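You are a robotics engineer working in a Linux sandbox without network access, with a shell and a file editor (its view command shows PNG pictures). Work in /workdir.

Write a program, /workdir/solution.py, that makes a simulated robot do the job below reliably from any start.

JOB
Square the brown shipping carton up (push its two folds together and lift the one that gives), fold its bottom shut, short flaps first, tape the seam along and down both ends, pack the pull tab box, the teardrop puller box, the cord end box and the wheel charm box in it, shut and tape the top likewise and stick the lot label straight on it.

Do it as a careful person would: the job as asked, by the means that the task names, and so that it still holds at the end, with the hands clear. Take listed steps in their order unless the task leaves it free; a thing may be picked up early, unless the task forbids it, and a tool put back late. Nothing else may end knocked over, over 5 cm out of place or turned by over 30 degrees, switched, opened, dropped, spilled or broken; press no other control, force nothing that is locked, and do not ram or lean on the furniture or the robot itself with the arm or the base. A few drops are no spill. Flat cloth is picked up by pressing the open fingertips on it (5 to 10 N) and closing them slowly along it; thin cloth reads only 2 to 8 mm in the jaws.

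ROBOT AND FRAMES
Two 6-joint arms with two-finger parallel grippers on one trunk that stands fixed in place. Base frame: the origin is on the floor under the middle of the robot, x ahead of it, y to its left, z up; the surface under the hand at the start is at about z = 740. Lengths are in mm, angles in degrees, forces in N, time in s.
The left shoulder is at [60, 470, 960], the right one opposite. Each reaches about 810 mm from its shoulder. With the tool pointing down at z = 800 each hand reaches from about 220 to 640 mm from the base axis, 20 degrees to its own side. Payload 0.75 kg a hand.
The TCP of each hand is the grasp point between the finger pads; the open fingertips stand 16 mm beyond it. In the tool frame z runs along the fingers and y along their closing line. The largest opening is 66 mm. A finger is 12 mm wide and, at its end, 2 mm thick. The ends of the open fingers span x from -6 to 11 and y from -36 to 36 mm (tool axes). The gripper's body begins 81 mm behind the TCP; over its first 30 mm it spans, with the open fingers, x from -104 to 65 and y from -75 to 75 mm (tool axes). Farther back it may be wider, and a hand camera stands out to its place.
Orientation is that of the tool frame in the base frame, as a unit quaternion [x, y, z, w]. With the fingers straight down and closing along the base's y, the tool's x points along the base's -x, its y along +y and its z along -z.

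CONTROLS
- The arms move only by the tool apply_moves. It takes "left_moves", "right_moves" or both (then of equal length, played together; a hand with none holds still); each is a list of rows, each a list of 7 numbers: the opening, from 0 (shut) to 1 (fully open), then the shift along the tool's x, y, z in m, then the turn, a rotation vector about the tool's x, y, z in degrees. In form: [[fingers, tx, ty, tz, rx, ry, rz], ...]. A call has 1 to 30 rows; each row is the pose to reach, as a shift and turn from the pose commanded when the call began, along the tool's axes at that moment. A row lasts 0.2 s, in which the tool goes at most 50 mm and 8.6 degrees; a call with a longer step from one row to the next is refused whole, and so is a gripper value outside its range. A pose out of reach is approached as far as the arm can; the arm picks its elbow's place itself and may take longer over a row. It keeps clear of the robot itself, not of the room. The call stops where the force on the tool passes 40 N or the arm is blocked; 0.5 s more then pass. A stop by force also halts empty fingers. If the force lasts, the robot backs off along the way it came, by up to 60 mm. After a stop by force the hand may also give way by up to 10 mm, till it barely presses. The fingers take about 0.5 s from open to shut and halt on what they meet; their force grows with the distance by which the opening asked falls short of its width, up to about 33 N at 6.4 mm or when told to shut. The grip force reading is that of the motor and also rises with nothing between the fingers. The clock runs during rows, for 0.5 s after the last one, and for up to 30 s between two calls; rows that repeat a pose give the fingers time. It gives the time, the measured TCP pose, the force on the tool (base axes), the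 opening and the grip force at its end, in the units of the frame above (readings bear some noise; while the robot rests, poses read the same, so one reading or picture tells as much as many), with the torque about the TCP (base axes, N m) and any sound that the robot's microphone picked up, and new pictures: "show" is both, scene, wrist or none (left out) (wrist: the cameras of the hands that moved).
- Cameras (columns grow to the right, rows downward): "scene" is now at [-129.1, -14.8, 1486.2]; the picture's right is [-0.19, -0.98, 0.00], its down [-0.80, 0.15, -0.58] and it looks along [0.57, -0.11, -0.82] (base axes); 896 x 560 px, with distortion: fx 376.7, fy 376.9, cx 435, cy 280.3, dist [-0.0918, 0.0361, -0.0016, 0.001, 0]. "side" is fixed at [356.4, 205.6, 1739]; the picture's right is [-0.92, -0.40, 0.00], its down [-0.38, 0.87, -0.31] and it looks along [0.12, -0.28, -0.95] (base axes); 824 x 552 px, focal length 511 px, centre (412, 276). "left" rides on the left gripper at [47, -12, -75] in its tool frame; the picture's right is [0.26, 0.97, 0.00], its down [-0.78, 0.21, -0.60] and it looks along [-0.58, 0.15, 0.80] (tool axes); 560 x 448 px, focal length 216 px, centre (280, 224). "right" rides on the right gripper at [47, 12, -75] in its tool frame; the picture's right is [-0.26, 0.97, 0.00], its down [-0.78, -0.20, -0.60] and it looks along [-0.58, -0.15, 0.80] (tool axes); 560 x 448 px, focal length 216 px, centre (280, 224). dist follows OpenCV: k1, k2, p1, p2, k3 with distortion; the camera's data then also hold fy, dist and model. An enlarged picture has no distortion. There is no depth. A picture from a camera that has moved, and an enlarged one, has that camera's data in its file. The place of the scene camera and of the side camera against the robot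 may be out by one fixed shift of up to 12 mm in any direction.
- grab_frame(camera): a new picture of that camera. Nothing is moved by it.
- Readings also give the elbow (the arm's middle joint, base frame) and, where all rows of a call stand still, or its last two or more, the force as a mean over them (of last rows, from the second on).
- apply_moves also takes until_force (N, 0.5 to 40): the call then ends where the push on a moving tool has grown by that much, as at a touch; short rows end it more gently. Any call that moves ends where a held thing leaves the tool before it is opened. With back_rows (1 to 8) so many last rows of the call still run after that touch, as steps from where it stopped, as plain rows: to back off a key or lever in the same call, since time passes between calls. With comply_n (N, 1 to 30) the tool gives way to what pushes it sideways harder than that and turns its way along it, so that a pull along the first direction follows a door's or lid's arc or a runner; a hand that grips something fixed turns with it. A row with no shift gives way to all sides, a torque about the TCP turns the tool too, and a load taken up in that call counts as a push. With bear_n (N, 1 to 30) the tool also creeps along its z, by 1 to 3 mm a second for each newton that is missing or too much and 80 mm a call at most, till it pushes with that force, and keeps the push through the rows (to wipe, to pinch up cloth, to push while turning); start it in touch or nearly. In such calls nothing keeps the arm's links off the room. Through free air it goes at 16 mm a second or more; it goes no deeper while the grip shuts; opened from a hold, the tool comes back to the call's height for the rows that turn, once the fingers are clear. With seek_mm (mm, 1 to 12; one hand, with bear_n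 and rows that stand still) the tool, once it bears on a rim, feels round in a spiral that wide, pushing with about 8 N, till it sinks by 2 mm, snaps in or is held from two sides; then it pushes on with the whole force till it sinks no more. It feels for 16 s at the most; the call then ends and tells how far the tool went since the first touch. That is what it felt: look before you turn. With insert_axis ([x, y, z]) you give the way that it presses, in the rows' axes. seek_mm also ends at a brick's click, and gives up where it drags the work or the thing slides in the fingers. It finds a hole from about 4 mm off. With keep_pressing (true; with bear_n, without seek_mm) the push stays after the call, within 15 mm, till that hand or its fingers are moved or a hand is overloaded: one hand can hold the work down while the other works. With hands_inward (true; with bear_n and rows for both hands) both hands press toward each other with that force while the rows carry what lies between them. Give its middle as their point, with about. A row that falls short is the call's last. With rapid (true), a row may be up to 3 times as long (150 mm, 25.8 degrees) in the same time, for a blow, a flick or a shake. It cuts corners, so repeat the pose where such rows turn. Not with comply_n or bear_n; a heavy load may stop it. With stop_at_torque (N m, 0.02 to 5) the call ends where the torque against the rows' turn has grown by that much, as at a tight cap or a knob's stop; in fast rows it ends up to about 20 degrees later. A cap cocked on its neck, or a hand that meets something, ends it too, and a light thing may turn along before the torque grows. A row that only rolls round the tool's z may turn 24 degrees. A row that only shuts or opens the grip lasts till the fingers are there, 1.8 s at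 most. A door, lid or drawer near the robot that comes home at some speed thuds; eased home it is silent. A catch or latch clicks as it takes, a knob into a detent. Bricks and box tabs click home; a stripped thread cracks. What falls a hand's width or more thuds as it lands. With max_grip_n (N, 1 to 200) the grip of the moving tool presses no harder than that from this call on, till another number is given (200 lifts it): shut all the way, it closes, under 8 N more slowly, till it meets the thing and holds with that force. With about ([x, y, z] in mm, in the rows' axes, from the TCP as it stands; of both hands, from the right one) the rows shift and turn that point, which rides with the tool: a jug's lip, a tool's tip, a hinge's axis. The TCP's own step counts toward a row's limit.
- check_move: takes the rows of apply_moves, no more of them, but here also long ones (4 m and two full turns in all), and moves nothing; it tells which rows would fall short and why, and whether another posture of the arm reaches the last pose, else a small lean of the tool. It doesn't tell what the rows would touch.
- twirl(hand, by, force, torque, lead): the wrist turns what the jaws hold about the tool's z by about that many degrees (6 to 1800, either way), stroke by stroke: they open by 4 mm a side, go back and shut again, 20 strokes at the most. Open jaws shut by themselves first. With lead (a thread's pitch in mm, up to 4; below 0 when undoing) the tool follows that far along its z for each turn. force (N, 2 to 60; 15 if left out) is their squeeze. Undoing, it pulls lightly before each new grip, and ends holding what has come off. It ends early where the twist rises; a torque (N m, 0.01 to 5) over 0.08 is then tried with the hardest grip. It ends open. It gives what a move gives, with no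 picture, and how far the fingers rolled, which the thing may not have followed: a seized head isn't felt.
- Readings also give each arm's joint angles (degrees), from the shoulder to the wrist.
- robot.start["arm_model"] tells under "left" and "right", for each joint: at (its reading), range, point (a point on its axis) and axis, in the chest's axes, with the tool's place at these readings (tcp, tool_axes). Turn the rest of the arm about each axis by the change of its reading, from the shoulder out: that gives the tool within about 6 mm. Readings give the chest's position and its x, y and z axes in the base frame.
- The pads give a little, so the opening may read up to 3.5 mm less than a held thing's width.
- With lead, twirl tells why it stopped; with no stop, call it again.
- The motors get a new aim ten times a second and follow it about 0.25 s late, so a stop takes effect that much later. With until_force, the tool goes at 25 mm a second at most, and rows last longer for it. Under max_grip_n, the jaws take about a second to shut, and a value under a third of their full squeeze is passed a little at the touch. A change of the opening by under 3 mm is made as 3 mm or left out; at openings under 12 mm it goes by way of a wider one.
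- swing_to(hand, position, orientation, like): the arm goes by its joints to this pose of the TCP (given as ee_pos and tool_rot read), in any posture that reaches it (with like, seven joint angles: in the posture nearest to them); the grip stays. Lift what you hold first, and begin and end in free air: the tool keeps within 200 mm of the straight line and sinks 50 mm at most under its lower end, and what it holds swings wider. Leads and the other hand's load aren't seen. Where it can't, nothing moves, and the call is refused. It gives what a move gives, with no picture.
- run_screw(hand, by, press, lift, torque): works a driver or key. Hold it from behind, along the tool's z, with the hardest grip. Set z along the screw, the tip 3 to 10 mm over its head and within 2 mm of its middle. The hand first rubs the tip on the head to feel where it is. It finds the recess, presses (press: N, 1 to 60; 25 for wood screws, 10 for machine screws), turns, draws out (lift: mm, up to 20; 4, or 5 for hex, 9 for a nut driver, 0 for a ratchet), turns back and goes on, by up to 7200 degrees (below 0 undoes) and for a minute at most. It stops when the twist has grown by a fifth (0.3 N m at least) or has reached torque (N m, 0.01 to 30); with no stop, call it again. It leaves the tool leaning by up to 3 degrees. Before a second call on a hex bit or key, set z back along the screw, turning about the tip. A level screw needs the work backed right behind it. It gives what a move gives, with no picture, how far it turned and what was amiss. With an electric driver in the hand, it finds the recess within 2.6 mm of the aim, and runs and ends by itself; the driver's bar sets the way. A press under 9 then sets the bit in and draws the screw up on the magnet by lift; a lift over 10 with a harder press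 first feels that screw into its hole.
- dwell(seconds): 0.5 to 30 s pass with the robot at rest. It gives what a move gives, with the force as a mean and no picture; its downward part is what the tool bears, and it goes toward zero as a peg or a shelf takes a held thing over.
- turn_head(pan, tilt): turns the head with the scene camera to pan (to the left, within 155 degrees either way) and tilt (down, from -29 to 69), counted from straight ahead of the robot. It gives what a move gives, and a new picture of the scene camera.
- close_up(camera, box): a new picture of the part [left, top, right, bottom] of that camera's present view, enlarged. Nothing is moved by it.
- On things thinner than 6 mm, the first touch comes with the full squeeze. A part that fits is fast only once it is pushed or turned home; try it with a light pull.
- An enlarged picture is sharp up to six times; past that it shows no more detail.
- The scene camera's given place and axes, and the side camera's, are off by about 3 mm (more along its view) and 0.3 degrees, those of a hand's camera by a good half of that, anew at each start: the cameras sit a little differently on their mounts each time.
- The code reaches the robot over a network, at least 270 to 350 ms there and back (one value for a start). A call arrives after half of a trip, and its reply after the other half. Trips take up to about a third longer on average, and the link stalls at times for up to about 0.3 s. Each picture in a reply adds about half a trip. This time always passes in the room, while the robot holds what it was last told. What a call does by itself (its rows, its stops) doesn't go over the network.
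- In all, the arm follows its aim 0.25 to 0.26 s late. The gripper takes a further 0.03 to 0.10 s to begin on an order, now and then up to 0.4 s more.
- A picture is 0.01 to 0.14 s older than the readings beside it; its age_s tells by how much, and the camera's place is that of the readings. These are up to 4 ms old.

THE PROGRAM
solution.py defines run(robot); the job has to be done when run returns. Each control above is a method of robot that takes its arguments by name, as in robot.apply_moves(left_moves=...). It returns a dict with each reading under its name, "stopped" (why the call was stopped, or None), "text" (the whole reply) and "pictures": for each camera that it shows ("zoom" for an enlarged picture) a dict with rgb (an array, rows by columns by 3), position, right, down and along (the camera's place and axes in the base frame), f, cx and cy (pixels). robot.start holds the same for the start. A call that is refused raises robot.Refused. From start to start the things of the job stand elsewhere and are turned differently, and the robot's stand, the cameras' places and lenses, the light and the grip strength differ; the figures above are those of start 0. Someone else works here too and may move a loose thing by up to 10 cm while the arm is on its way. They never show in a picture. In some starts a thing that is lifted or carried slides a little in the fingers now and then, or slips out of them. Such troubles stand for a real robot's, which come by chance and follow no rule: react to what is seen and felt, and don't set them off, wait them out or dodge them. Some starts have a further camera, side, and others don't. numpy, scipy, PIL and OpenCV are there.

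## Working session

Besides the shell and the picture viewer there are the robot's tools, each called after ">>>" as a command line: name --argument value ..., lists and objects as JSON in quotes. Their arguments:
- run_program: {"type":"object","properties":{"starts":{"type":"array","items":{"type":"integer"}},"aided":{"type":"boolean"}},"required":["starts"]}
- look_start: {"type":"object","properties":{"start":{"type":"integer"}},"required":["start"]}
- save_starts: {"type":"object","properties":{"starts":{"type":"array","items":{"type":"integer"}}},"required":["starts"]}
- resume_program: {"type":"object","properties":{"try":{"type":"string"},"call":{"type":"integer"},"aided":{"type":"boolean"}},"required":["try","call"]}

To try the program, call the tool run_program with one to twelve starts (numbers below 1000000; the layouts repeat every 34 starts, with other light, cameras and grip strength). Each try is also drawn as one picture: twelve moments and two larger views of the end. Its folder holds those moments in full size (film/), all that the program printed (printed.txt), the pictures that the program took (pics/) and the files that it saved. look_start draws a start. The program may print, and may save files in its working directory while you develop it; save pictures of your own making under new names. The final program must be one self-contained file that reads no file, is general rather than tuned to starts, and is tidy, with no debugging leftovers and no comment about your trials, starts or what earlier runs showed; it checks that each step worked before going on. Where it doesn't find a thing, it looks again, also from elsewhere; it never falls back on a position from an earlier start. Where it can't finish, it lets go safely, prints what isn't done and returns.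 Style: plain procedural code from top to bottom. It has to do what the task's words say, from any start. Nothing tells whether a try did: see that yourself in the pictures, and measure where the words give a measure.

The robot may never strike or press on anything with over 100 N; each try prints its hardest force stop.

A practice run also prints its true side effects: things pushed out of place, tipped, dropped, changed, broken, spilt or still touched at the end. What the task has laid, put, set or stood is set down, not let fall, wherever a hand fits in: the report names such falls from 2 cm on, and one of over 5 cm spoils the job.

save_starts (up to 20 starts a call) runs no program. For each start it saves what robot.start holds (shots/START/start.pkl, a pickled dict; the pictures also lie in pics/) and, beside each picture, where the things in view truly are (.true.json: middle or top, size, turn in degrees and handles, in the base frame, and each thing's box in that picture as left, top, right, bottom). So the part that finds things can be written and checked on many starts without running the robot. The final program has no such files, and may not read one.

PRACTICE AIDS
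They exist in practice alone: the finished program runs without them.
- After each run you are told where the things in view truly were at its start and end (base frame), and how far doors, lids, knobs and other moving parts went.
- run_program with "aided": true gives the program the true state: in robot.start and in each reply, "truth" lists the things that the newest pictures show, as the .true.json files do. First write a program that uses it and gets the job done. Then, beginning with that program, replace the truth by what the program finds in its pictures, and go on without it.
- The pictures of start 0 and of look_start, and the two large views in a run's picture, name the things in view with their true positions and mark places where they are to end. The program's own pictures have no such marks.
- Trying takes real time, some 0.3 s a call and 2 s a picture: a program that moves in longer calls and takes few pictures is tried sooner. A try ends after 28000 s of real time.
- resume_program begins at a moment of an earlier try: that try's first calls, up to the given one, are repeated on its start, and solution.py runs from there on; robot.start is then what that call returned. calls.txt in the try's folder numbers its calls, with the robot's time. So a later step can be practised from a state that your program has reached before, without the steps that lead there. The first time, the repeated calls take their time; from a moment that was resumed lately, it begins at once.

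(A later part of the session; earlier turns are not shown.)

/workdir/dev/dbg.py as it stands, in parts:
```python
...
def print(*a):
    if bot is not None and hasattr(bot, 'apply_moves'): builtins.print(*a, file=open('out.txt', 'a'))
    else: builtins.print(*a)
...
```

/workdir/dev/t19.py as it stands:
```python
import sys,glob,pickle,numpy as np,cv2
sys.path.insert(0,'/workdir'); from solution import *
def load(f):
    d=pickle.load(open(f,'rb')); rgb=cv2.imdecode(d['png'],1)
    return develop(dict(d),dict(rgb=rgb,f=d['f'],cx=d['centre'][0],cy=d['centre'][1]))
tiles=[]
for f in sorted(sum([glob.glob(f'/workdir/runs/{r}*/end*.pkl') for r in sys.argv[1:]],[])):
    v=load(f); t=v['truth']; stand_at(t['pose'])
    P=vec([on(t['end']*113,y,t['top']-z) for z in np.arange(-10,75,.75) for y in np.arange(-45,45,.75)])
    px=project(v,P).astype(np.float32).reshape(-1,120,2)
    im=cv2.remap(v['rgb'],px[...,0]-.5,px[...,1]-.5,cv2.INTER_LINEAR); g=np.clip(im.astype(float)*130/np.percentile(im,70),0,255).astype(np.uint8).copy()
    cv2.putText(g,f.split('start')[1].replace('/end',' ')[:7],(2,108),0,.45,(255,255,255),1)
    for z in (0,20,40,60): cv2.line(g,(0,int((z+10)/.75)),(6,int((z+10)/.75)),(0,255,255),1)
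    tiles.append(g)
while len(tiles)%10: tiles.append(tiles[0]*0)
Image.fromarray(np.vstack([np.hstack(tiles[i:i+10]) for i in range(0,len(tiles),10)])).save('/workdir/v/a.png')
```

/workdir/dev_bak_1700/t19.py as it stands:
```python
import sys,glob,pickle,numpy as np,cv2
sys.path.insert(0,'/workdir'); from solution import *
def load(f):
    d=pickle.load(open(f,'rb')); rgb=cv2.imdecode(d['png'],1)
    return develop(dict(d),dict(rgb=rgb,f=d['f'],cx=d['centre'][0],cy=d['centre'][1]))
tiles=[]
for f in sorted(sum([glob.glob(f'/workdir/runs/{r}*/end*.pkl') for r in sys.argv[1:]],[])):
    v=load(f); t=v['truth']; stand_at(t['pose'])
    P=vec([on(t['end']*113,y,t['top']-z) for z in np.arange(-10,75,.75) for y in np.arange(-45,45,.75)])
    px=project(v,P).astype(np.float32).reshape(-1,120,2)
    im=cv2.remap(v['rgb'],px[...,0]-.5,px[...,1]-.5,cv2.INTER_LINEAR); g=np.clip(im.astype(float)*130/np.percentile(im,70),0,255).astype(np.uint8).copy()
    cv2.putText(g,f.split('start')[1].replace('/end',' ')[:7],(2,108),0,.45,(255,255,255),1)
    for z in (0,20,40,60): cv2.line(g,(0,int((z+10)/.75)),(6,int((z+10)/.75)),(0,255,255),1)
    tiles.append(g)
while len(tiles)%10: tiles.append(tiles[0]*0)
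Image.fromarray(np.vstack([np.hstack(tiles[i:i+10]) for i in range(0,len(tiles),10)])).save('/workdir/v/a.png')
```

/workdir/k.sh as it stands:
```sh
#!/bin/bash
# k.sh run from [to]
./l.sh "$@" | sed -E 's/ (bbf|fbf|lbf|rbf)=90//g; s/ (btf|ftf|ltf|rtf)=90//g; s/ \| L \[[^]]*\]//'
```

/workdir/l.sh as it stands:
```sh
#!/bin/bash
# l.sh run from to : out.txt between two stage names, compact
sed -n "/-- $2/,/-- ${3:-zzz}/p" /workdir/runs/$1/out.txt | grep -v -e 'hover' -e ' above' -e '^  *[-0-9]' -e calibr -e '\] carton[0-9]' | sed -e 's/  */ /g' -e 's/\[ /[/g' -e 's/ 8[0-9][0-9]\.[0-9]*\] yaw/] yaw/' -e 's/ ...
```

```bash
cd /workdir; CUT=150 ./k.sh 090_start49 gunb | grep -v 'heard: rip$' | head -70; echo -----48; CUT=150 ./k.sh 090_start48 gunb | grep -E 'ends|Trying|TROUBLE|^\[[0-9]+\] --|wall-|snap|^s1|beyond|^gun |seam' | head -80
```

```text
[560] -- gunb
clasped t=585 d [0.1 6.] yaw -0.3 tilt 2 fbf=52 lbf=87 rbf=92 R [-1.1 3.1 0.5] 
down t=589 d [-1.5 7.7] yaw -0.1 fbf=51 lbf=87 rbf=92 R [-2.2 5.1 5.9] 
shut t=615 d [4.9 -3.] yaw -1.1 tilt 3 ltf=2 rbf=92 R [0.9 -0.8 -1.6] 
[615] gapes 100.2 100.0
[635] gun true roller [-187.1 -33.7 -10.3] rot [-0.4 -6.2 -0.4] seen [-179.1 -32.2 -26.9]
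[641] gun18 [-4.8 -0.3 3.4 0.8 -0.9 0.3] share 0.71
[641] gun true roller [-189.8 -34.9 9.3] rot [-1.5 -1.4 -0.6] seen [-185.6 -33.6 5.1]
[649] gun20 [-3.8 0.2 3. 0.4 -0.9 0.2] share 0.51
[649] gun true roller [-184.4 -29.3 10.1] rot [-0. -1.8 -0.9] seen [-184.7 -32.8 5. ]
gun t=658 d [3.4 1.6] yaw -2.1 tilt 3 ltf=2 rbf=92 R [1.5 -1.7 -2.8] roller [-141.6 -1.9 851. ] a 91
[662] wall-46 F 4.4 w 22.0 pry 0.0
[664] wall-46 F 4.2 w 23.0 pry -3.2
[665] wall-46 F 4.4 w 23.8 pry -7.0
[667] wall-46 F 4.7 w 24.5 pry -10.2
[668] wall-46 F 5.0 w 24.8 pry -12.2
[670] wall-46 F 5.1 w 25.6 pry -14.2
[672] wall-46 F 5.3 w 25.9 pry -16.2
[673] wall-30 F 5.0 w 26.3 pry -16.2
[675] wall-14 F 4.9 w 26.3 pry -16.2
[677] wall-2 F 4.8 w 26.3 pry -16.2
over t=682 d [3.1 2.4] yaw -1.9 tilt 3 rbf=92 R [-14.2 4.9 3.5] roller [-115.6 2. 921.7] a 89
edge t=684 d [3.2 2.4 863. ] yaw -1.9 tilt 3 rbf=92 R [-23.3 -0.6 -9.2] roller [-125. -0.8 902.2] a 84
 >> heard: rip, rip
 >> heard: snap
half t=695 d [207.2 -60.2] yaw -22.7 tilt 29 rbf=92 R [3.9 -9.5 -15.2] roller [-196.3 59.5 889.9] a 92
s60 t=699 d [207.2 -60.2] yaw -22.7 tilt 29 rbf=92 R [12.9 -12.8 -22. ] roller [-136.5 51.7 882.4] a 67
s92 t=701 d [207.2 -60.2] yaw -22.7 tilt 29 rbf=92 R [10.2 -11.2 -25.9] roller [-111.5 52.6 878.8] a 52
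s112 t=704 d [207.2 -60.2] yaw -22.7 tilt 29 rbf=92 R [7.1 -8.2 -24.7] roller [-96.1 56.4 880.9] a 50
s124 t=706 d [207.2 -60.3] yaw -22.8 tilt 29 rbf=92 R [6.1 -7.1 -24.9] roller [-85.4 62.4 881.1] a 49
s136 t=709 d [207.2 -60.3] yaw -22.8 tilt 29 rbf=92 R [5.4 -6.3 -23.4] roller [-74.5 66.1 882.1] a 49
beyond t=712 d [207. -60.6] yaw -22.4 tilt 29 rbf=92 R [2.8 5.6 6.9] roller [-80.6 80. 898.6] a 37
[717] wall-9 F 0.5 w 21.6 pry 0.0
[719] wall-9 F 0.5 w 21.6 pry 5.0
[720] wall-9 F 0.4 w 21.6 pry 10.0
[722] wall-9 F 0.3 w 21.6 pry 15.0
[724] wall-9 F 0.3 w 21.6 pry 20.0
[726] wall-9 F 0.4 w 21.6 pry 25.0
[728] wall-9 F 0.4 w 21.6 pry 30.0
[730] wall-9 F 0.4 w 21.6 pry 35.0
[732] wall-9 F 0.4 w 21.6 pry 40.0
[734] wall-30 F 0.2 w 21.6 pry 45.0
 !! limit right [293.6 151.6 1007.7] [84.8 49.1 61.5 -101.1 64.2 -172.8]
 >> right hand out of reach, approached as far as the arm can: row 5 (row 5: joint 6 at its end (1 is at the shoulder); short by 3.0 mm and 2.0 degree
 !! limit right [318.4 135. 1003.7] [82.5 49. 63.7 -103.5 66.1 -172.7]
Trying again, as a pose was out of reach.
[751] gun21 [-14.7 0.5 1.8 1. -1.3 0.5] share 0.62
[751] gun true roller [-207.3 -39.1 10. ] rot [-0.3 -1.6 0.7] seen [-195.5 -33.2 2. ]
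 !! limit left [454.6 58.7 1014.1] [33.7 50.4 26.9 38.9 101.4 -80.2]
 !! limit left [449.4 62.5 1014.1] [33.8 48.9 29.8 38.7 101.5 -80.3]
Trying again, as the carton does not look as it should.
TROUBLE Trouble('the carton does not look as it should') ['run:2162', 'job:2151', 'attempt:1614', 'tape_up:1383', 'hold_shut:1116', 'locate:1015', 'se
-----48
[556] -- gunb
gun t=595 d [0.1 2.4] yaw -1.2 tilt 1 R [-0. 0.2 0.3] roller [-142.9 3.2 857.8] a 91
[599] wall-46 F 3.8 w 22.6 pry 0.0
[601] wall-46 F 3.7 w 23.7 pry -5.0
[603] wall-46 F 4.2 w 24.8 pry -10.0
[604] wall-46 F 4.5 w 26.3 pry -14.1
[606] wall-46 F 4.9 w 26.6 pry -16.9
[607] wall-46 F 5.4 w 27.4 pry -18.9
[609] wall-30 F 4.7 w 27.8 pry -18.9
[611] wall-14 F 4.5 w 27.8 pry -18.9
[612] wall-2 F 4.5 w 27.8 pry -18.9
s112 t=638 d [-1.8 3.7] yaw -1.1 R [0.5 -5.1 -7.5] roller [94.2 6.4 921.2] a 41
s124 t=640 d [-1.9 3.9] yaw -1.0 R [-0.7 -4.8 -7.3] roller [107.2 6.8 919.6] a 41
s136 t=642 d [-1.9 3.9] yaw -1.0 R [12.2 -10.4 -22.5] roller [145.9 0.4 893.1] a 50
beyond t=644 d [-2. 4.] yaw -1.0 R [2.9 6. 5.9] roller [135.1 17.5 902.8] a 38
[649] wall-9 F 3.4 w 24.1 pry 0.0
[651] wall-9 F 4.0 w 25.2 pry 5.0
[652] wall-9 F 4.6 w 26.6 pry 9.6
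[654] wall-9 F 4.9 w 27.4 pry 12.2
[655] wall-9 F 5.1 w 27.8 pry 14.2
[657] wall-30 F 4.7 w 28.1 pry 14.2
[659] wall-52 F 4.5 w 28.1 pry 14.2
 >> heard: snap
[702] seam 100.0
[711] ends [49.7 48.2 0.4 -0.3 -0.4 65. 66.3 66.6 69. 68.6]
Trying again, as the tape does not go down both ends.
gun t=784 d [-2. 4.5] yaw -0.6 R [-1.7 -0.9 -1.7] roller [-144.1 -1.7 855.5] a 91
[788] wall-46 F 3.9 w 22.6 pry 0.0
[789] wall-46 F 3.9 w 23.7 pry -5.0
[791] wall-46 F 4.3 w 25.2 pry -10.0
[793] wall-46 F 4.9 w 25.9 pry -13.4
[794] wall-46 F 5.0 w 26.6 pry -15.4
[796] wall-46 F 5.4 w 27.0 pry -17.4
[797] wall-30 F 4.9 w 27.4 pry -17.4
[799] wall-14 F 4.7 w 27.8 pry -17.4
[801] wall-2 F 4.7 w 27.8 pry -17.4
s112 t=826 d [-3.6 5.] yaw -0.6 R [-1.1 -5. -6.6] roller [94.2 4.8 921.2] a 41
s124 t=828 d [-3.6 5.] yaw -0.6 R [-0.2 -4.9 -7. ] roller [133.1 2.9 897.3] a 49
s136 t=830 d [-3.6 5.] yaw -0.6 R [10.8 -9.1 -23.1] roller [142. 5.1 895.3] a 49
beyond t=833 d [-3.6 5.] yaw -0.6 R [2.6 5.6 6.4] roller [131.3 20.8 909.7] a 36
[838] wall-9 F 3.4 w 24.1 pry 0.0
[840] wall-9 F 3.8 w 25.2 pry 5.0
[841] wall-9 F 4.4 w 26.6 pry 10.0
[843] wall-9 F 4.9 w 27.8 pry 13.4
[845] wall-30 F 4.6 w 27.8 pry 13.4
[847] wall-52 F 4.5 w 27.8 pry 13.4
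Trying again, as the tape did not stick on an end wall.
 >> heard: snap
gun t=949 d [-1.9 4.4] yaw -0.4 R [0.2 0.2 0.2] roller [-140.9 2.4 849.9] a 92
[953] wall-46 F 3.7 w 22.6 pry 0.0
[955] wall-46 F 3.7 w 24.1 pry -5.0
[957] wall-46 F 4.2 w 25.2 pry -10.0
[958] wall-46 F 4.6 w 26.3 pry -13.9
[960] wall-46 F 5.0 w 27.0 pry -16.1
[961] wall-46 F 5.3 w 27.4 pry -18.1
[963] wall-30 F 4.8 w 27.8 pry -18.1
[965] wall-14 F 4.7 w 27.8 pry -18.1
[966] wall-2 F 4.7 w 27.8 pry -18.1
TROUBLE Trouble('the tape did not stick on the seam') ['run:2162', 'job:2151', 'attempt:1614', 'tape_up:1385', 'tape_seam:1349', 'require:347']
```

```bash
cd /workdir; cat > dev/t24.py <<'E'
import re,glob,sys
for d in sorted(sum([glob.glob(f'runs/{r}_start*') for r in sys.argv[1:]],[])):
    try: L=open(d+'/out.txt').read().split('\n')
    except: continue
    row=None
    for l in L+['gun       t=']:
        m=re.match(r'(gun|over|edge|half|s60|s112|beyond) +t=.*roller \[ *(\S+) +(\S+) +(\S+) *\]',l)
        if l.startswith('gun       t='):
            if row: print(d[5:],row)
            row=''
        if m:
            z=float(m[4]); 
            if m[1]=='gun': top=909 if z>820 else 836; row+='B ' if top>900 else 'T '
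            row+=f"{m[1][:3]} c{float(m[3]):.0f}"+(f" z{z-top:.0f}" if m[1] in('gun','over','beyond') else '')+' | '
        if row is not None and 'wall-52' in l: row+=l.split('wall-52')[1].replace('   ','')[:14]+' '
        if row is not None and '] ends' in l: row+=' '.join(f'{float(x):.0f}' for x in re.findall(r'-?\d+\.\d*',l.split('ends')[1]))
E
python3 dev/t24.py 088 090; python3 dev/t19.py 090
```

```text
088_start34 B gun c-1 z-51 | ove c4 z15 | edg c2 | hal c3 | s60 c-1 | s11 c-6 | bey c10 z-9 |  F 5.0 w 26.2  
088_start35 B gun c-4 z-52 | ove c10 z13 | edg c3 | hal c4 | s60 c2 | s11 c-1 | bey c12 z-6 |  F 5.2 w 27.8  
088_start35 T gun c-3 z-53 | 
088_start35 T gun c-5 z-50 | 
088_start35 T gun c1 z-50 | 
088_start36 B gun c-3 z-53 | ove c1 z12 | edg c3 | hal c-2 | s60 c-0 | s11 c-4 | bey c8 z-13 |  F 4.4 w 28.8  
088_start37 B gun c-3 z-53 | ove c-1 z14 | edg c2 | hal c1 | s60 c0 | s11 c-2 | bey c11 z-2 |  F 5.0 w 26.0  
088_start37 T gun c-3 z-54 | ove c-1 z14 | edg c0 | hal c-2 | s60 c-1 | s11 c-4 | bey c7 z-7 |  F 5.4 w 26.5  
088_start38 B gun c-6 z-54 | ove c3 z15 | edg c-2 | hal c0 | s60 c-2 | s11 c-3 | bey c5 z-4 |  F 4.9 w 25.5  
088_start38 T gun c-7 z-53 | ove c2 z13 | edg c7 | hal c-0 | s60 c-4 | s11 c-7 | bey c6 z-9 |  F 4.7 w 24.5  
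088_start38 T gun c-6 z-54 | ove c3 z13 | edg c-4 | hal c1 | s60 c-5 | s11 c-7 | bey c5 z-7 |  F 4.9 w 25.2  
088_start42 B gun c-0 z-56 | ove c4 z16 | edg c2 | hal c4 | s60 c-2 | s11 c-4 | bey c6 z-1 |  F 4.5 w 24.7  
088_start45 B gun c2 z-53 | ove c3 z12 | edg c3 | hal c3 | s60 c1 | s11 c-1 | bey c12 z-7 |  F 4.6 w 28.0  
088_start45 T gun c0 z-54 | ove c4 z11 | edg c7 | hal c8 | s60 c2 | s11 c-4 | bey c14 z-8 |  F 4.8 w 27.6  
088_start49 B gun c5 z-52 | ove c3 z19 | edg c5 | hal c2 | s60 c-4 | s11 c-9 | bey c4 z-2 |  F 4.9 w 26.6  
088_start49 T gun c0 z-50 | ove c0 z16 | edg c4 | hal c3 | s60 c-3 | s11 c-4 | bey c8 z-5 | 
090_start35 B gun c-2 z-53 | ove c6 z14 | edg c9 | hal c2 | s60 c2 | s11 c0 | bey c10 z-8 |  F 5.0 w 27.2  40 38 39 39 38 66 65 65 67 66
090_start35 T gun c-10 z-52 | ove c5 z13 | edg c-2 | hal c-1 | s60 c-0 | s11 c-3 | bey c8 z-8 |  F 5.2 w 27.2  41 41 41 42 41 68 62 61 57 52
090_start39 B gun c6 z-47 | ove c6 z16 | edg c10 | hal c7 | s60 c6 | s11 c4 | bey c15 z-2 |  F 5.1 w 27.4  41 40 41 37 37 59 58 66 62 63
090_start39 T gun c0 z-52 | ove c2 z16 | edg c-3 | hal c-1 | s60 c-1 | s11 c-3 | bey c6 z-5 |  F 5.3 w 27.8  37 39 42 42 42 63 58 53 48 43
090_start40 B gun c2 z-54 | ove c14 z17 | edg c10 | hal c12 | s60 c4 | s11 c4 | bey c10 z-4 |  F 5.1 w 25.3  34 33 30 30 32 51 52 55 56 56
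090_start40 T gun c-1 z-52 | ove c11 z16 | edg c9 | hal c8 | s60 c2 | s11 c2 | bey c8 z-4 |  F 5.5 w 25.2  37 36 38 36 36 55 55 55 55 54
090_start41 B gun c9 z-50 | ove c9 z20 | edg c2 | hal c6 | s60 c8 | s11 c7 | bey c14 z3 | 
090_start41 B gun c6 z-52 | ove c10 z20 | edg c12 | hal c12 | s60 c6 | s11 c0 | bey c17 z1 | 
090_start41 B gun c1 z-50 | ove c6 z20 | edg c7 | hal c7 | s60 c2 | s11 c2 | bey c13 z2 |  F 4.6 w 22.5  35 34 35 37 38 69 70 72 72 73
090_start41 T gun c4 z-53 | ove c11 z19 | edg c11 | hal c14 | s60 c8 | s11 c9 | bey c15 z0 |  F 4.6 w 22.5  34 36 4 1 1 68 70 66 62 56
090_start41 T gun c2 z-53 | ove c8 z18 | edg c5 | hal c6 | s60 c3 | s11 c2 | bey c11 z2 | 
090_start41 T gun c-3 z-50 | ove c9 z18 | edg c7 | hal c7 | s60 c7 | s11 c4 | bey c15 z0 | 
090_start42 B gun c-8 z-56 | ove c2 z17 | edg c2 | hal c4 | s60 c-0 | s11 c-3 | bey c7 z-4 |  F 5.2 w 24.7  32 33 35 37 38 70 68 73 73 73
090_start42 T gun c-3 z-56 | ove c21 z16 | edg c17 | 
090_start42 T gun c-4 z-57 | ove c14 z12 | edg c12 | hal c10 | s60 c5 | s11 c3 | bey c13 z-8 |  F 4.7 w 23.3  36 34 32 31 29 69 65 63 60 57
090_start44 B gun c5 z-51 | ove c9 z18 | edg c13 | hal c8 | s60 c3 | s11 c3 | bey c12 z-2 |  F 4.8 w 27.4  39 38 36 36 33 70 68 66 68 69
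090_start44 T gun c-2 z-51 | 
090_start44 T gun c-5 z-48 | ove c3 z22 | edg c7 | hal c-2 | s60 c-3 | s11 c-3 | bey c-9 z11 | 
090_start47 B gun c5 z-53 | ove c12 z18 | edg c1 | 
090_start47 B gun c9 z-51 | ove c13 z20 | edg c16 | hal c3 | s60 c3 | s11 c1 | bey c9 z1 |  F 5.0 w 25.6  41 38 35 35 36 51 54 56 60 62
090_start47 T gun c-2 z-54 | ove c2 z14 | edg c7 | hal c6 | s60 c1 | s11 c1 | bey c9 z-2 |  F 5.3 w 25.6  37 37 37 40 38 65 61 59 55 54
090_start48 B gun c3 z-51 | ove c10 z15 | edg c14 | hal c11 | s60 c6 | s11 c6 | bey c18 z-6 |  F 4.5 w 28.1  50 48 0 -0 -0 65 66 67 69 69
090_start48 B gun c-2 z-54 | ove c7 z14 | edg c10 | hal c6 | s60 c6 | s11 c5 | bey c21 z1 |  F 4.5 w 27.8  
090_start48 B gun c2 z-59 | ove c12 z10 | edg c4 | 
090_start49 B gun c-2 z-58 | ove c2 z13 | edg c-1 | hal c60 | s60 c52 | s11 c56 | bey c80 z-10 | 
```

View /workdir/v/a.png

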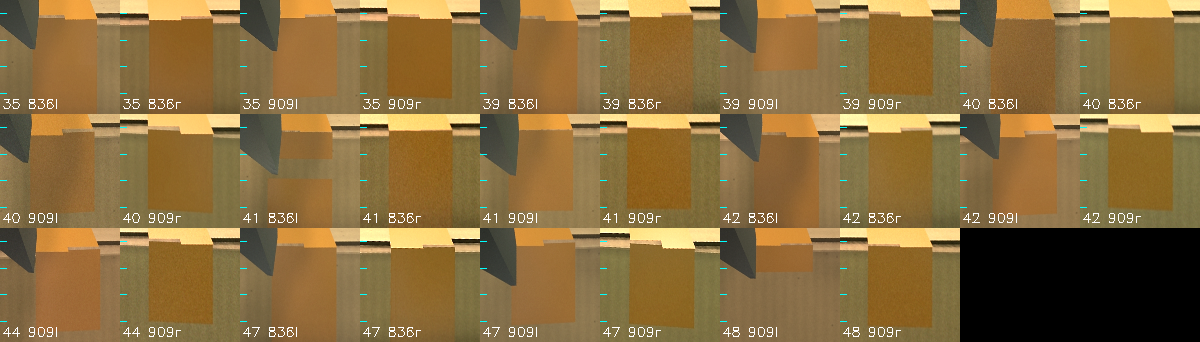

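```bash
cd /workdir; cat > dev/t24.py <<'E'
import re,glob,sys,numpy as np
A={}
for d in sorted(sum([glob.glob(f'runs/{r}_start*') for r in sys.argv[1:]],[])):
    try: L=open(d+'/out.txt').read().split('\n')
    except: continue
    row=None
    for l in L+['gun       t=']:
        m=re.match(r'(gun|over|edge|half|s60|s112|beyond|far\S+) +t=.* d \[ *(\S+) +(\S+) .* R \[ *(\S+) +(\S+) +(\S+) *\] roller \[ *(\S+) +(\S+) +(\S+) *\]',l)
        if l.startswith('gun       t='):
            if row: print(d[5:],row)
            row=''
        if m:
            s,c,z=map(float,m.groups()[6:]); Rs,Rc,Rz=map(float,m.groups()[3:6])
            if m[1]=='gun': top=909 if z>820 else 836; row+='B ' if top>900 else 'T '
            row+=f"{m[1][:3]} {c:.0f}({Rc:.0f})"+(f" z{z-top:.0f}({Rz:.0f})" if m[1] in('over','beyond') else '')+' '
            if abs(c)<30: A.setdefault((d[5:8],m[1]),[]).append((c,Rc,c-Rc,z-top,Rz,z-top-Rz))
        if row is not None and '] ends' in l: row+='E%.0f'%min(float(x) for x in re.findall(r'-?\d+\.\d*',l.split('ends')[1]))
np.set_printoptions(precision=1,suppress=True)
for k,v in A.items(): print(k,len(v),np.mean(v,0),np.std(v,0))
E
python3 dev/t24.py 088 090 | tail -42; grep -h -B3 -A14 'did not stick on the seam' runs/090_start47/out.txt | cut -c1-200 | head -8;  grep -A6 '^edge' runs/090_start47/out.txt | head -8 | cut -c1-220
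```

```text
088_start45 T gun 0(-0) ove 4(3) z11(2) edg 7(5) hal 8(4) s60 2(-5) s11 -4(-8) bey 14(5) z-8(8) 
088_start49 B gun 5(0) ove 3(5) z19(4) edg 5(5) hal 2(1) s60 -4(-3) s11 -9(-7) bey 4(8) z-2(9) 
088_start49 T gun 0(0) ove 0(3) z16(2) edg 4(2) hal 3(3) s60 -3(-2) s11 -4(-5) bey 8(6) z-5(6) 
090_start35 B gun -2(-0) ove 6(1) z14(2) edg 9(2) hal 2(3) s60 2(-3) s11 0(-5) bey 10(4) z-8(4) E38
090_start35 T gun -10(-1) ove 5(1) z13(2) edg -2(3) hal -1(3) s60 -0(-3) s11 -3(-6) bey 8(4) z-8(5) E41
090_start39 B gun 6(2) ove 6(2) z16(1) edg 10(2) hal 7(1) s60 6(-1) s11 4(-5) bey 15(5) z-2(7) E37
090_start39 T gun 0(-1) ove 2(1) z16(2) edg -3(1) hal -1(-0) s60 -1(-3) s11 -3(-5) bey 6(4) z-5(5) E37
090_start40 B gun 2(1) ove 14(1) z17(2) edg 10(1) hal 12(1) s60 4(-0) s11 4(-3) bey 10(4) z-4(5) E30
090_start40 T gun -1(0) ove 11(2) z16(2) edg 9(3) hal 8(2) s60 2(-2) s11 2(-2) bey 8(6) z-4(6) E36
090_start41 B gun 9(0) ove 9(0) z20(2) edg 2(-2) hal 6(-2) s60 8(-3) s11 7(-4) bey 14(4) z3(6) 
090_start41 B gun 6(-1) ove 10(1) z20(1) edg 12(0) hal 12(1) s60 6(-5) s11 0(-3) bey 17(6) z1(4) 
090_start41 B gun 1(0) ove 6(-0) z20(2) edg 7(0) hal 7(-1) s60 2(-5) s11 2(-6) bey 13(5) z2(4) E34
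090_start41 T gun 4(-1) ove 11(1) z19(1) edg 11(0) hal 14(-0) s60 8(-5) s11 9(-4) bey 15(3) z0(4) E1
090_start41 T gun 2(-1) ove 8(1) z18(0) edg 5(-0) hal 6(-1) s60 3(-3) s11 2(-3) bey 11(5) z2(5) 
090_start41 T gun -3(1) ove 9(1) z18(2) edg 7(2) hal 7(2) s60 7(-3) s11 4(-4) bey 15(6) z0(4) 
090_start42 B gun -8(-3) ove 2(0) z17(3) edg 2(2) hal 4(-0) s60 -0(-3) s11 -3(-5) bey 7(4) z-4(7) E32
090_start42 T gun -3(-1) ove 21(1) z16(3) edg 17(4) 
090_start42 T gun -4(-2) ove 14(3) z12(2) edg 12(4) hal 10(5) s60 5(-0) s11 3(-5) bey 13(5) z-8(5) E29
090_start44 B gun 5(-0) ove 9(3) z18(1) edg 13(2) hal 8(0) s60 3(-2) s11 3(-4) bey 12(4) z-2(5) E33
090_start44 T gun -2(0) 
090_start44 T gun -5(1) ove 3(2) z22(3) edg 7(-3) hal -2(-3) s60 -3(-5) s11 -3(-4) bey -9(-11) z11(16) 
090_start47 B gun 5(1) ove 12(4) z18(2) edg 1(-0) 
090_start47 B gun 9(2) ove 13(4) z20(4) edg 16(6) hal 3(-0) s60 3(-3) s11 1(-4) bey 9(3) z1(6) E35
090_start47 T gun -2(0) ove 2(-0) z14(1) edg 7(3) hal 6(4) s60 1(-2) s11 1(-4) bey 9(5) z-2(3) E37
090_start48 B gun 3(0) ove 10(3) z15(3) edg 14(4) hal 11(2) s60 6(-2) s11 6(-5) bey 18(6) z-6(6) E-0
090_start48 B gun -2(-1) ove 7(3) z14(1) edg 10(4) hal 6(2) s60 6(-3) s11 5(-5) bey 21(6) z1(6) 
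090_start48 B gun 2(0) ove 12(5) z10(4) edg 4(0) 
090_start49 B gun -2(-2) ove 2(5) z13(4) edg -1(-1) hal 60(-10) s60 52(-13) s11 56(-8) bey 80(6) z-10(7) 
('088', 'gun') 16 [ -2.   -0.2  -1.8 -52.6  -0.1 -52.6] [3.2 0.7 3.4 1.4 0.7 1.2]
('088', 'over') 13 [ 2.7  2.5  0.2 14.2  1.5 12.7] [2.8 0.9 2.9 2.1 0.9 1.8]
('088', 'edge') 13 [ 2.3  2.8 -0.5 11.6  4.7  6.9] [3.  1.2 2.6 1.8 1.6 1.8]
('088', 'half') 13 [ 1.8  1.8  0.1 11.1  4.   7.1] [2.7 1.2 3.  0.8 1.5 1.7]
('088', 's60') 13 [-1.3 -3.5  2.2 10.8 -0.2 11. ] [2.2 1.7 3.7 0.6 2.  2.1]
('088', 's112') 13 [-4.3 -7.   2.7 10.9 -6.4 17.2] [2.2 1.3 2.8 0.7 2.7 3.1]
('088', 'beyond') 13 [  8.3   5.8   2.5  -6.3   7.3 -13.6] [3.  0.9 3.3 3.1 1.7 2.9]
('090', 'gun') 25 [  0.4  -0.2   0.6 -52.6  -0.1 -52.5] [4.7 1.2 4.2 2.8 1.4 2.3]
('090', 'over') 24 [ 8.5  1.9  6.7 16.4  2.1 14.3] [4.6 1.5 4.6 3.  1.  3.3]
('090', 'edge') 24 [7.5 1.6 6.  9.2 1.  8.2] [5.4 2.1 4.7 6.1 4.8 3.6]
('090', 'half') 20 [ 6.2  0.9  5.4 11.1  1.5  9.6] [4.4 1.9 4.4 0.7 2.7 2.8]
('090', 's60') 20 [ 3.4 -2.9  6.3 10.8 -0.8 11.6] [3.  1.3 3.1 0.8 2.  2.2]
('090', 's112') 20 [ 2.  -4.3  6.3  9.8 -4.6 14.5] [3.3 1.  3.3 3.8 1.8 4.2]
('090', 'beyond') 20 [11.1  3.9  7.2 -1.8  5.7 -7.4] [5.9 3.6 3.7 4.5 2.6 3.5]
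over      t=682 d [  3.   -1.8 864.2] yaw -3.0 tilt 3 bbf=90 fbf=90 lbf=90 lw=87 rbf=90 | L [ 5.3  0.4 -3.1] R [-9.5  4.2  2.4] roller [-116.4   12.5  926.8] a 89
   >> heard: rip
edge      t=685 d [  4.3  -2.1 864.7] yaw -3.1 tilt 3 bbf=90 fbf=90 lbf=90 lw=87 rbf=90 | L [ 6.6  0.3 -3.7] R [-22.4  -0.3 -11.4] roller [-123.7    1.3  906.6] a 85
Trying again, as the tape did not stick on the seam.
   >> heard: rip, snap
[696] gun19 [-8.5 -0.6 -4.1 -0.7 -8.   0.2] share 0.75
[696]   gun true roller [-189.8  -34.9  -22.3] rot [ 0.6 -7.9  0.6] seen [-188.4  -33.6  -24.4]
[737]   gun true roller [-179.8  -33.4  -26.7] rot [-0.5 -9.7 -0.1] seen [-179.1  -32.2  -26.9]
edge      t=685 d [  4.3  -2.1 864.7] yaw -3.1 tilt 3 bbf=90 fbf=90 lbf=90 lw=87 rbf=90 | L [ 6.6  0.3 -3.7] R [-22.4  -0.3 -11.4] roller [-123.7    1.3  906.6] a 85
Trying again, as the tape did not stick on the seam.
   >> heard: rip, snap
[696] gun19 [-8.5 -0.6 -4.1 -0.7 -8.   0.2] share 0.75
[696]   gun true roller [-189.8  -34.9  -22.3] rot [ 0.6 -7.9  0.6] seen [-188.4  -33.6  -24.4]
[737]   gun true roller [-179.8  -33.4  -26.7] rot [-0.5 -9.7 -0.1] seen [-179.1  -32.2  -26.9]
[743] gun20 [  0.7  -0.5  -3.2  -1.  -10.1  -0.3] share 0.70
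--
```

```bash
cd /workdir; CUT=170 ./k.sh 090_start49 stand gunb | head -40; ls runs/090_start49 runs/090_start49/film | head -90 | tr '\n' ' '
```

```text
[399] -- stand
[440] -- shortb
creased t=458 d [5.9 3.4] yaw 0.9 rbf=15 R [1. 1.6 -0.1] 
pushed t=472 d [0.4 0.5] yaw -0.0 rbf=98 R [-2.5 -3.3 -7.8] 
[485] straddle [-2.2 -1.9 -1.6]
 >> stopped in row 3 (right hand): the held thing left the tool
straddled t=490 d [-0.3 -2.9] yaw 1.7 rbf=157 R [0.8 0. -1.1] 
left pushed t=496 d [11.8 -4.4] yaw 0.0 lbf=88 rbf=115 R [6.5 -0.3 -0. ] 
shorts t=499 d [11.5 -4.6] yaw -0.2 lbf=89 rbf=92 R [0.3 -0.5 -0.8] 
near 48 t=513 d [-0.7 5.8] yaw -0.7 btf=2 fbf=45 lbf=89 rbf=92 R [-0.1 1.1 2.3] 
near 76 t=521 d [3.5 2.4] yaw 0.3 fbf=73 lbf=89 rbf=92 R [2. 0.7 1.8] 
near off t=524 d [3.9 1.5] yaw 0.2 tilt 1 fbf=72 lbf=89 rbf=92 R [0.5 -0. 0.4] 
near t=526 d [7.6 -0.9 862. ] yaw -0.2 tilt 3 rbf=92 R [-0.1 0.1 1.3] 
far t=542 d [1.1 4.3] yaw -2.3 tilt 3 bbf=69 rbf=92 R [-0.2 1. 3.8] 
lifted t=545 d [0.4 5.] yaw -2.7 tilt 2 bbf=69 fbf=82 lbf=89 rbf=92 R [-1.9 1.4 3. ] 
both t=548 d [0.2 5.1 862. ] yaw -2.9 tilt 2 bbf=69 fbf=82 lbf=89 rbf=92 R [-2.2 1.7 2.2] 
out t=552 d [0.1 3.7] yaw -3.0 tilt 3 bbf=68 fbf=63 lbf=88 rbf=92 R [-1. 0.4 -0.6] 
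shut t=555 d [4.6 -4.2] yaw -5.7 tilt 3 ltf=3 rbf=92 R [-0.8 -0.3 0.5] 
[555] gapes 100.0 100.0
[560] -- gunb
runs/090_start49: calls.txt carton01.pkl carton01.png carton02.pkl carton02.png carton03.pkl carton03.png carton04.pkl carton04.png carton05.pkl carton05.png carton06.pkl carton06.png carton07.pkl carton07.png carton08.pkl carton08.png carton09.pkl carton09.png carton10.pkl carton10.png carton11.pkl carton11.png carton12.pkl carton12.png carton13.pkl carton13.png carton14.pkl carton14.png carton15.pkl carton15.png carton16.pkl carton16.png carton17.pkl carton17.png carton19.pkl carton19.png carton22.pkl carton22.png carton23.pkl carton23.png film film.png gun18.pkl gun18.png gun20.pkl gun20.png gun21.pkl gun21.png log.txt marks.txt out.txt pics printed.txt solution.py  runs/090_start49/film: 00_0s.png 01_202s.png 02_397s.png 03_545s.png 04_594s.png 05_644s.png 06_682s.png 07_696s.png 08_702s.png 09_710s.png 10_752s.png 11_799s.png 
```

```bash
cd /workdir; CUT=150 ./k.sh 090_start44 shift | grep -v 'heard: rip$' | sed -n 91,100p; for s in 47 49 44 41; do grep -h '\] site' runs/090_start$s/out.txt; done; echo; grep -h 'gun true roller\|^gun  \|^over\|^taped' runs/090_start42/out.txt | cut -c1-110 | sed -n 8,20p; for s in 35 40 42 47; do grep -h 'Trying\|last look' runs/090_start$s/out.txt | cut -c1-70 | tr '\n' ';'; echo; done
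```

```text
s92 t=1487 d [-2.6 7.1] yaw -1.1 R [-1. -4.8 -5.1] roller [86.9 -2.5 846. ] a 45
s112 t=1491 d [-2.6 7.1] yaw -1.1 R [-0.3 -4.1 -5.6] roller [106.2 -2.8 846.6] a 4
s124 t=1494 d [-2.6 7.1] yaw -1.1 R [14.3 -11.2 -26.6] roller [138. -9.7 822.2] a 
s136 t=1497 d [-2.6 7.1] yaw -1.1 R [6.1 -14.6 -26.9] roller [140.7 -13. 822.3] a 
 !! limit right [231.3 222.1 988.9] [90.4 67.9 29.5 -97.1 62.9 -128.3]
beyond t=1500 d [-2.6 7.1] yaw -1.1 R [-27.2 -11.3 16.5] roller [105.2 -8.6 846.6]
 !! limit right [227. 232.3 962.8] [90.8 70. 22.4 -95.9 62.8 -136. ]
 !! limit right [230.4 225.6 959.2] [90.5 70. 27.1 -97.2 62.7 -134. ]
 >> heard: snap
[1505] wall-9 F -2.6 w 21.7 pry 0.0
[126] site [ 475.  -105.    -4.5] [468.3 -89.5  -0.2] 282 496
[72] site [ 505.  -130.    -2.2] [ 505.7 -139.6    1. ] 336 490
[72] site [ 495. -155.   -9.] [ 519.3 -181.6    4.7] 285 442
[105] site [ 475.  -170.   -15.8] [ 395.5 -150.7    2.5] 237 442

[1374]   gun true roller [-180.4  -31.7  -29.7] rot [ 0.5 -9.6 -0.1] seen [-179.1  -32.2  -26.9]
[1380]   gun true roller [-180.7  -32.4  -26.9] rot [-0.9 -8.9 -0.4] seen [-179.5  -33.   -28.4]
[1389]   gun true roller [-179.   -32.3  -28.2] rot [ 0.3 -9.5 -0.4] seen [-179.7  -32.3  -28.4]
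gun       t=1397 d [ -2.9   3.5 787.3] yaw 1.0 tilt 0 bbf=90 btf=90 fbf=90 ftf=90 lbf=90 ltf=90 lw=88 rtf=90 |
over      t=1416 d [ -2.8   3.6 787.3] yaw 1.1 tilt 0 bbf=90 btf=90 fbf=90 ftf=90 lbf=90 ltf=90 lw=88 rtf=90 |
[1430]   gun true roller [-186.3  -37.8  -13.1] rot [-0.1 -4.6  1. ] seen [-186.   -33.5  -13.4]
[1470]   gun true roller [-181.8  -33.8  -25.8] rot [ 0.4 -9.3  0.5] seen [-179.1  -32.2  -26.9]
[1476]   gun true roller [-183.2  -31.9  -23.5] rot [-1.1 -8.9 -0.6] seen [-179.9  -33.4  -26.1]
[1484]   gun true roller [-180.   -33.9  -24.5] rot [-0.3 -9.6 -0.2] seen [-180.2  -32.8  -26.1]
gun       t=1493 d [ -1.1   3.6 787.3] yaw 1.0 tilt 0 bbf=90 btf=90 fbf=90 ftf=90 lbf=90 ltf=90 lw=88 rtf=90 |
over      t=1513 d [ -1.1   3.6 787.3] yaw 1.0 tilt 0 bbf=90 btf=90 fbf=90 ftf=90 lbf=90 ltf=90 lw=88 rtf=90 |
taped     t=1566 d [ -0.3   3.5 787.1] yaw 0.9 tilt 0 btf=90 fbf=90 ftf=90 lbf=90 ltf=90 lw=88 rtf=90 | L [ 1.
[1576]   gun true roller [-192.4  -38.5  -15.5] rot [-1.2 -6.5  1.1] seen [-188.5  -35.4  -19.3]
[94] last look teard 1.1;[162] last look wheel 0.8;[206] last look pull  76.6;[231] last look pull  0.8;[275] last look cord  None;[287] last look cord  None;[300] last look cord  None;[908] last look pull  2.6;[955] last look teard 1.1;[1002] last look cord  None;[1013] last look cord  None;[1032] last look cord  None;[1077] last look wheel 0.7;
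[101] last look teard 0.6;[146] last look wheel 0.1;[188] last look pull  0.2;[226] last look cord  None;[255] last look cord  None;[283] last look cord  None;Trying again, as the carton was moved.;[843] last look pull  0.4;[887] last look teard 0.6;[943] last look cord  0.0;[989] last look wheel 0.8;
[96] last look teard 0.4;[136] last look wheel 0.9;[208] last look cord  None;[274] last look cord  None;[344] last look cord  None;[395] last look pull  0.1;Trying again, as the carton was moved.;[993] last look pull  0.6;[1041] last look teard 0.2;[1090] last look cord  None;[1113] last look cord  None;[1134] last look cord  None;[1184] last look wheel 0.1;Trying again, as the tape did not stick on the seam.;
[144] last look teard 0.4;[185] last look cord  None;[197] last look cord  None;[210] last look cord  None;[255] last look wheel 0.7;[295] last look pull  0.7;Trying again, as the carton was moved.;Trying again, as the tape did not stick on the seam.;[956] last look pull  0.8;[1006] last look teard 0.6;[1055] last look cord  None;[1079] last look cord  None;[1101] last look cord  None;[1146] last look wheel 1.1;
```

```bash
cd /workdir; cat dev/find.py
```

```text
# ---------------------------------------------------------------- finding things

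BOXES = {'pull tab box': 'yellow', 'teardrop puller box': 'green', 'cord end box': None, 'wheel charm box': 'red'}
BOX_HEIGHT, LABEL_LEVEL = 34, 815
RESTS = {'left': vec(240, 520, 1040), 'right': vec(240, -520, 1040)}

# The flat carton: x across its folds, y to the left; its upper layer bulges a little.
FLAT_CARTON = [np.column_stack([part[:, :2], np.interp(part[:, 1], [-260, -40, 110], [751.2, 752, 744.2])]) for part in (
    block((-45.5, 45.5), (-260.7, -40, 110.5), [0]), block((-117.2, 117.2), (-257.3, -40, 106), [0]),
    block((-120.7, 120.7), (-257.3, -43), [0]))] + [block((-120.7, 120.7), (-107, 106), [743.6])]

# The red parts of the tape gun, x from its handle to its roller.
GUN_HUB, GUN_HANDLE = disc(37.5, 9, 36.5, [793]), block((-150, -22), (-28.3, -8.6), (754, 781))

seen = {}
site = {}


def square(near, reach):
    return block((near[0] - reach, near[0] + reach), (near[1] - reach, near[1] + reach), (TABLE, TABLE + 60))


def upper_side(yaw):
    return (yaw + 90) % 180 - 90


def card(view, parts):
    """The pixels of bare card, without the table's tint beside it."""
    mask = hue(view, 'card') & (view['warm'] < .62)
    inside = mask & cover(view, parts)
    return mask & (view['brown'] > .55 * np.median(view['brown'][inside])) if inside.any() else mask


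def outline_pose(view, mask, parts_at, guess, spread):
    """The pose that puts the silhouette of parts_at(pose) on the mask's edge, and the share of the edge that agrees."""
    edge = rim(view, mask, parts_at(guess))
    if len(edge) < 30:
        return guess, 0
    pose = fit(lambda x: gaps(view, edge, parts_at(x)), guess, spread)
    return pose, np.mean(np.abs(gaps(view, edge, parts_at(pose))) < 2.5)


def shifted(pose, x, y):
    return vec(*at(pose, [x, y, 0])[:2], pose[2])


def spot_flat_carton(view, near, reach):
    solid = morph(morph(hue(view, 'card') & (view['warm'] < .62), cv2.MORPH_CLOSE, 5), cv2.MORPH_OPEN, view['f'] / 25)
    guesses = [shifted((x, y, upper_side(yaw + 90)), 0, 75) for x, y, yaw, length, width in patches(view, solid, TABLE + 8)
               if 320 < length < 470 and 200 < width < 330]
    for guess in guesses + [near] * (len(near) == 3):
        mask = card(view, placed(guess, FLAT_CARTON))
        pose, share = outline_pose(view, mask, lambda x: placed(x, FLAT_CARTON), guess, [50, 50, 20])
        if share > .5:
            return pose


def spot_gun(view, near, reach):
    red = hue(view, 'red')
    found = patches(view, red, TABLE + 45)
    guesses = [shifted((*hub[:2], np.degrees(np.arctan2(*(hub - handle)[1::-1])) - 12), -38, -9)
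               for hub in found if 55 < hub[4] <= hub[3] < 100
               for handle in found if 90 < handle[3] < 190 and handle[4] < 65 and 100 < np.linalg.norm(handle[:2] - hub[:2]) < 165]
    for guess in guesses + [near] * (len(near) == 3):
        pose, share = outline_pose(view, red, lambda x: placed(x, [GUN_HUB, GUN_HANDLE]), guess, [30, 30, 15])
        if share > .5:
            return pose


def spot_rectangle(view, size, z, near, reach, yaws):
    pose, clear = bright_rectangle(view, view['white'], size, z, near, reach, 2, yaws)
    if clear > .4:
        pose, clear = bright_rectangle(view, view['white'], size, z, pose, 5, .5, pose[2] + np.arange(-4, 4.1, .5))
        return pose if clear > .4 else None


def spot_label(view, near, reach):
    return spot_rectangle(view, (114, 76), LABEL_LEVEL, near, reach, range(-60, 61, 4))


def spot_box(view, near, reach, colour):
    """A coloured box is told by its colour and placed by its label; the white one by its top or its label."""
    if colour:
        tries = [((77, 39), patch, 24) for patch in patches(view, hue(view, colour), TABLE + 22)
                 if 70 < patch[3] < 140 and 40 < patch[4] < 110]
    else:
        tries = [((90, 52), near, reach), ((77, 39), near, reach)]
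        coloured = [cv2.convexHull(line) for other in filter(None, BOXES.values()) for line in outlines(hue(view, other))]
        cv2.fillPoly(view['white'], [hull for hull in coloured if len(view['white']) ** 2 / 4 > cv2.contourArea(hull)], 3.5)
        stroke = 4 * view['f'] / np.linalg.norm(vec(*near[:2], TABLE) - view['position'])
        view['white'] = cv2.morphologyEx(view['white'], cv2.MORPH_CLOSE, np.ones((int(stroke) | 1,) * 2))
    for size, place, reach in tries:
        pose = spot_rectangle(view, size, TABLE + BOX_HEIGHT, place, reach, range(0, 180, 4))
        if pose is not None:
            return pose


# For each thing: how to spot it, its radius, and the middle and reach of the part of the table where it belongs.
THINGS = {'flat carton': (spot_flat_carton, 290, (450, -150), 200), 'tape gun': (spot_gun, 190, (480, -500), 200),
          'label': (spot_label, 80, (600, 120), 240),
          **{name: (partial(spot_box, colour=colour), 65, (420, 200), 300) for name, colour in BOXES.items()}}


def rest(*hands):
    hands = [h for h in hands if np.linalg.norm(aim(h) - RESTS[h]) > 30]
    if hands:
        move(**{h: [to(vec(*aim(h)[:2], max(aim(h)[2], 1000)))] for h in hands})
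        move(**{h: via(h, RESTS[h], DOWN) for h in hands})


def gaze(h, p, target, roll=0):
    """Way points that take a hand to p with its camera on the target."""
    return via(h, p, axes(target - p, np.cross(UP, p - arm[h]['shoulder'])) @ rz(roll) @ ry(22)) + [to()]


def glance(name, camera, near):
    """The pose of a thing in a close view of the place near, or None."""
    spot, radius = THINGS[name][:2]
    return None if near is None else spot(look(camera, square(near, radius), 10), near, 16)


def find(name, hand=None):
    """The pose (x, y, yaw) of a thing on the table: where it was, elsewhere, with the arms out of the way, or from a hand."""
    spot, radius, home, reach = THINGS[name]
    free = [h for h in HANDS if not arm[h]['holds'] and not arm[h]['push'].any()]

    def still(camera):
        pose = glance(name, camera, seen.get(name))
        return pose if pose is not None and moved(seen[name], pose) < 15 else None

    def anywhere(camera):
        return glance(name, camera, spot(look(camera, square(home, reach + radius / 2), 0), home, reach))

    def sightings():
        yield from map(still, [hand, 'scene'] if hand else ['scene'])
        note('search', name)
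        rest(*free)
        yield still('scene')
        yield anywhere('scene')
        for h in sorted(free, key=lambda h: abs(RESTS[h][1] - home[1])):
            go(h, gaze(h, (RESTS[h] + vec(*home, 1060)) / 2, vec(*home, TABLE)))
            pose = anywhere(h)
            rest(h)
            yield pose

    for pose in sightings():
        if pose is not None:
            seen[name] = pose
            return pose
    raise Trouble(f'the {name} was not found')


def moved(was, now):
    """About how far, in mm, a thing has moved between two poses."""
    return np.hypot(np.linalg.norm(now[:2] - was[:2]), upper_side(now[2] - was[2]))


def hover(name, h, place_over, g=1):
    """Takes a hand to place_over(pose of a thing), until the thing is seen to stay there. Gives its pose."""
    pose, stayed = find(name), False
    for _ in range(4):
        p, R = place_over(pose)
        level = max(aim(h)[2], p[2] + 40)
        go(h, to(vec(*aim(h)[:2], level)))
        go(h, via(h, vec(*p[:2], min(level, max(p[2] + 40, 950))), R, g) + [to(p), to()])
        if not stayed:
            was, pose = pose, find(name, h)
            stayed = moved(was, pose) < 12
        if stayed and np.linalg.norm(aim(h) - p) < 1:
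            return pose
    raise Trouble(f'the {name} does not stay in its place')


def see_carton(parts_at, spread, *guesses):
    """The opened carton's pose and shape from its silhouette: near one of the guesses, or else all round the best."""
    view = look('scene', np.vstack([part for guess in guesses for part in parts_at(guess)]), 120)
    mask = hue(view, 'card')
    edge = rim(view, mask, [part for guess in guesses for part in parts_at(guess)])

    def fitted(start):
        near = edge[np.abs(gaps(view, edge, parts_at(start))) < 30]
        shape = fit(lambda x: gaps(view, near, parts_at(x)), start, spread, (12, 8, 6, 4, 3, 2, 2, 1.5, 1.5, 1.5))
        whole = len(outlines(cover(view, parts_at(start)))[0]) / 4
        return np.sum(np.abs(gaps(view, edge, parts_at(shape))) < 2.5) / whole, shape, start

    support, shape, guess = max(map(fitted, guesses), key=lambda found: found[0])
    if support < .5:
        others = [fitted(guess + np.r_[shift, 0]) for shift in block(*[range(-80, 81, 40)] * 2, (-18, 0, 18))]
        support, shape, _ = max([(support + .1, shape, guess)] + others, key=lambda found: found[0])
    noteview('carton', view, mask, parts_at(shape), shape, support, guess)
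    require(support > .4, 'the carton does not look as it should')
    return shape


def table_edges():
    """The x of the table's front edge and the y of its left edge."""
    view = look('scene', block((170, 750), (-400, 620), [TABLE]), 0)
    top = overhead(view, np.log(view['light']), (450, 150, 0), TABLE, 450, 3)
    ahead = np.percentile(top[:210, :140], 85, axis=0)
    front = 3 * np.flatnonzero((ahead < np.median(ahead[-30:]) - .4) | (np.arange(140) < 73))[-1] + 3
    bare = overhead(view, (view['warm'] < .3) & (view['light'] > 55), (450, 150, 0), TABLE, 450, 3)
    return front, 310 + 3 * np.r_[bare[204:274, front // 3 + 20:front // 3 + 110].mean(1) < .4, True].argmax()


# ---------------------------------------------------------------- calibration

# Places and rolls from which each hand's camera views the flat carton.
VIEWS = {'left': [(280, 70, 990, 20), (380, 30, 940, 30), (440, 30, 940, 50), (460, 80, 930, -40), (340, 170, 910, -50),
                  (410, 100, 990, -130), (450, 30, 1020, -160)],
         'right': [(280, -480, 950, -40), (440, -340, 1010, -110), (330, -300, 990, -110), (370, -260, 970, -30),
                   (400, -340, 920, 60), (410, -280, 930, 90), (380, -360, 980, 140)]}

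# Unknowns: the carton's pose; each camera's shift and turn on its mount; each arm's joint offsets and shift.
UNKNOWNS = {'scene': slice(3, 9), 'left': slice(9, 24), 'right': slice(24, 39)}
SPREADS = np.r_[[50] * 3, [7] * 3, [.3] * 3, ([1.7] * 3 + [.17] * 3 + [3] * 6 + [6] * 3) * 2]


def sighting(camera, pose):
    """The flat carton's edge in a new picture, and the arm's readings with it."""
    parts = placed(pose, FLAT_CARTON)
    view = look(camera, at(pose, block((-122, 122), (-260, 110), [TABLE + 6])), 50)
    shot = dict(camera=camera, f=view['f'], centre=view['centre'], edge=rim(view, card(view, parts), parts))
    if camera in arm:
        shot.update(read=arm[camera]['read'], q=vec(latest[camera + '_joint angles'])[JOINTS])
    return shot


def sighting_gaps(shots, x):
    parts, each = placed(x[:3], FLAT_CARTON), []
    for shot in shots:
        camera, error = shot['camera'], x[UNKNOWNS[shot['camera']]]
        p, R = np.zeros(3), np.eye(3)
        if camera in arm:
            (p0, R0, _, _), (p1, R1, _, _) = forward(camera, shot['q']), forward(camera, shot['q'] + error[6:12])
            p, R = shot['read'][0] + p1 - p0 + error[12:], R1 @ R0.T @ shot['read'][1]
        view = dict(shot, position=p + R @ (eyes[camera]['position'] + error[:3]), axes=R @ rot(error[3:6]) @ eyes[camera]['axes'])
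        each.append(gaps(view, shot['edge'], parts))
    return each


def calibrate():
    """Brings both arms and all cameras into one frame by viewing the flat carton from many sides."""
    for _ in range(3):
        pose = find('flat carton')
        shots = [sighting('scene', pose)]
        for places in zip(*VIEWS.values()):
            move(*[gaze(h, vec(place[:3]), at(pose, [0, -75, TABLE]), place[3]) for h, place in zip(HANDS, places)])
            shots += [sighting(h, pose) for h in HANDS]
        rest(*HANDS)
        if moved(pose, find('flat carton')) > 2:
            continue
        shots = [shot for shot in shots if len(shot['edge']) > 30]
        x = fit(lambda x: np.concatenate(sighting_gaps(shots, x)), np.r_[pose, np.zeros(36)], SPREADS,
                (20, 12, 12, 8, 6, 4, 3, 2, 2, 1.5) + (1,) * 10)
        good = [shot['camera'] for shot, gap in zip(shots, sighting_gaps(shots, x)) if np.median(np.abs(gap)) < 1.5]
        note('calibrated', x, [np.median(np.abs(gap)) for gap in sighting_gaps(shots, x)])
        if 'scene' in good and all(good.count(h) >= 5 for h in HANDS):
            break
    else:
        raise Trouble('the arms and cameras could not be calibrated')
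    for camera, eye in eyes.items():
        error = x[UNKNOWNS[camera]]
        eye.update(position=eye['position'] + error[:3], axes=rot(error[3:6]) @ eye['axes'])
        if camera in arm:
            arm[camera].update(offset=error[6:12], shift=error[12:])
    take_readings(dict(latest))
    for h in HANDS:
        restart(h)
    seen['flat carton'] = x[:3]
```

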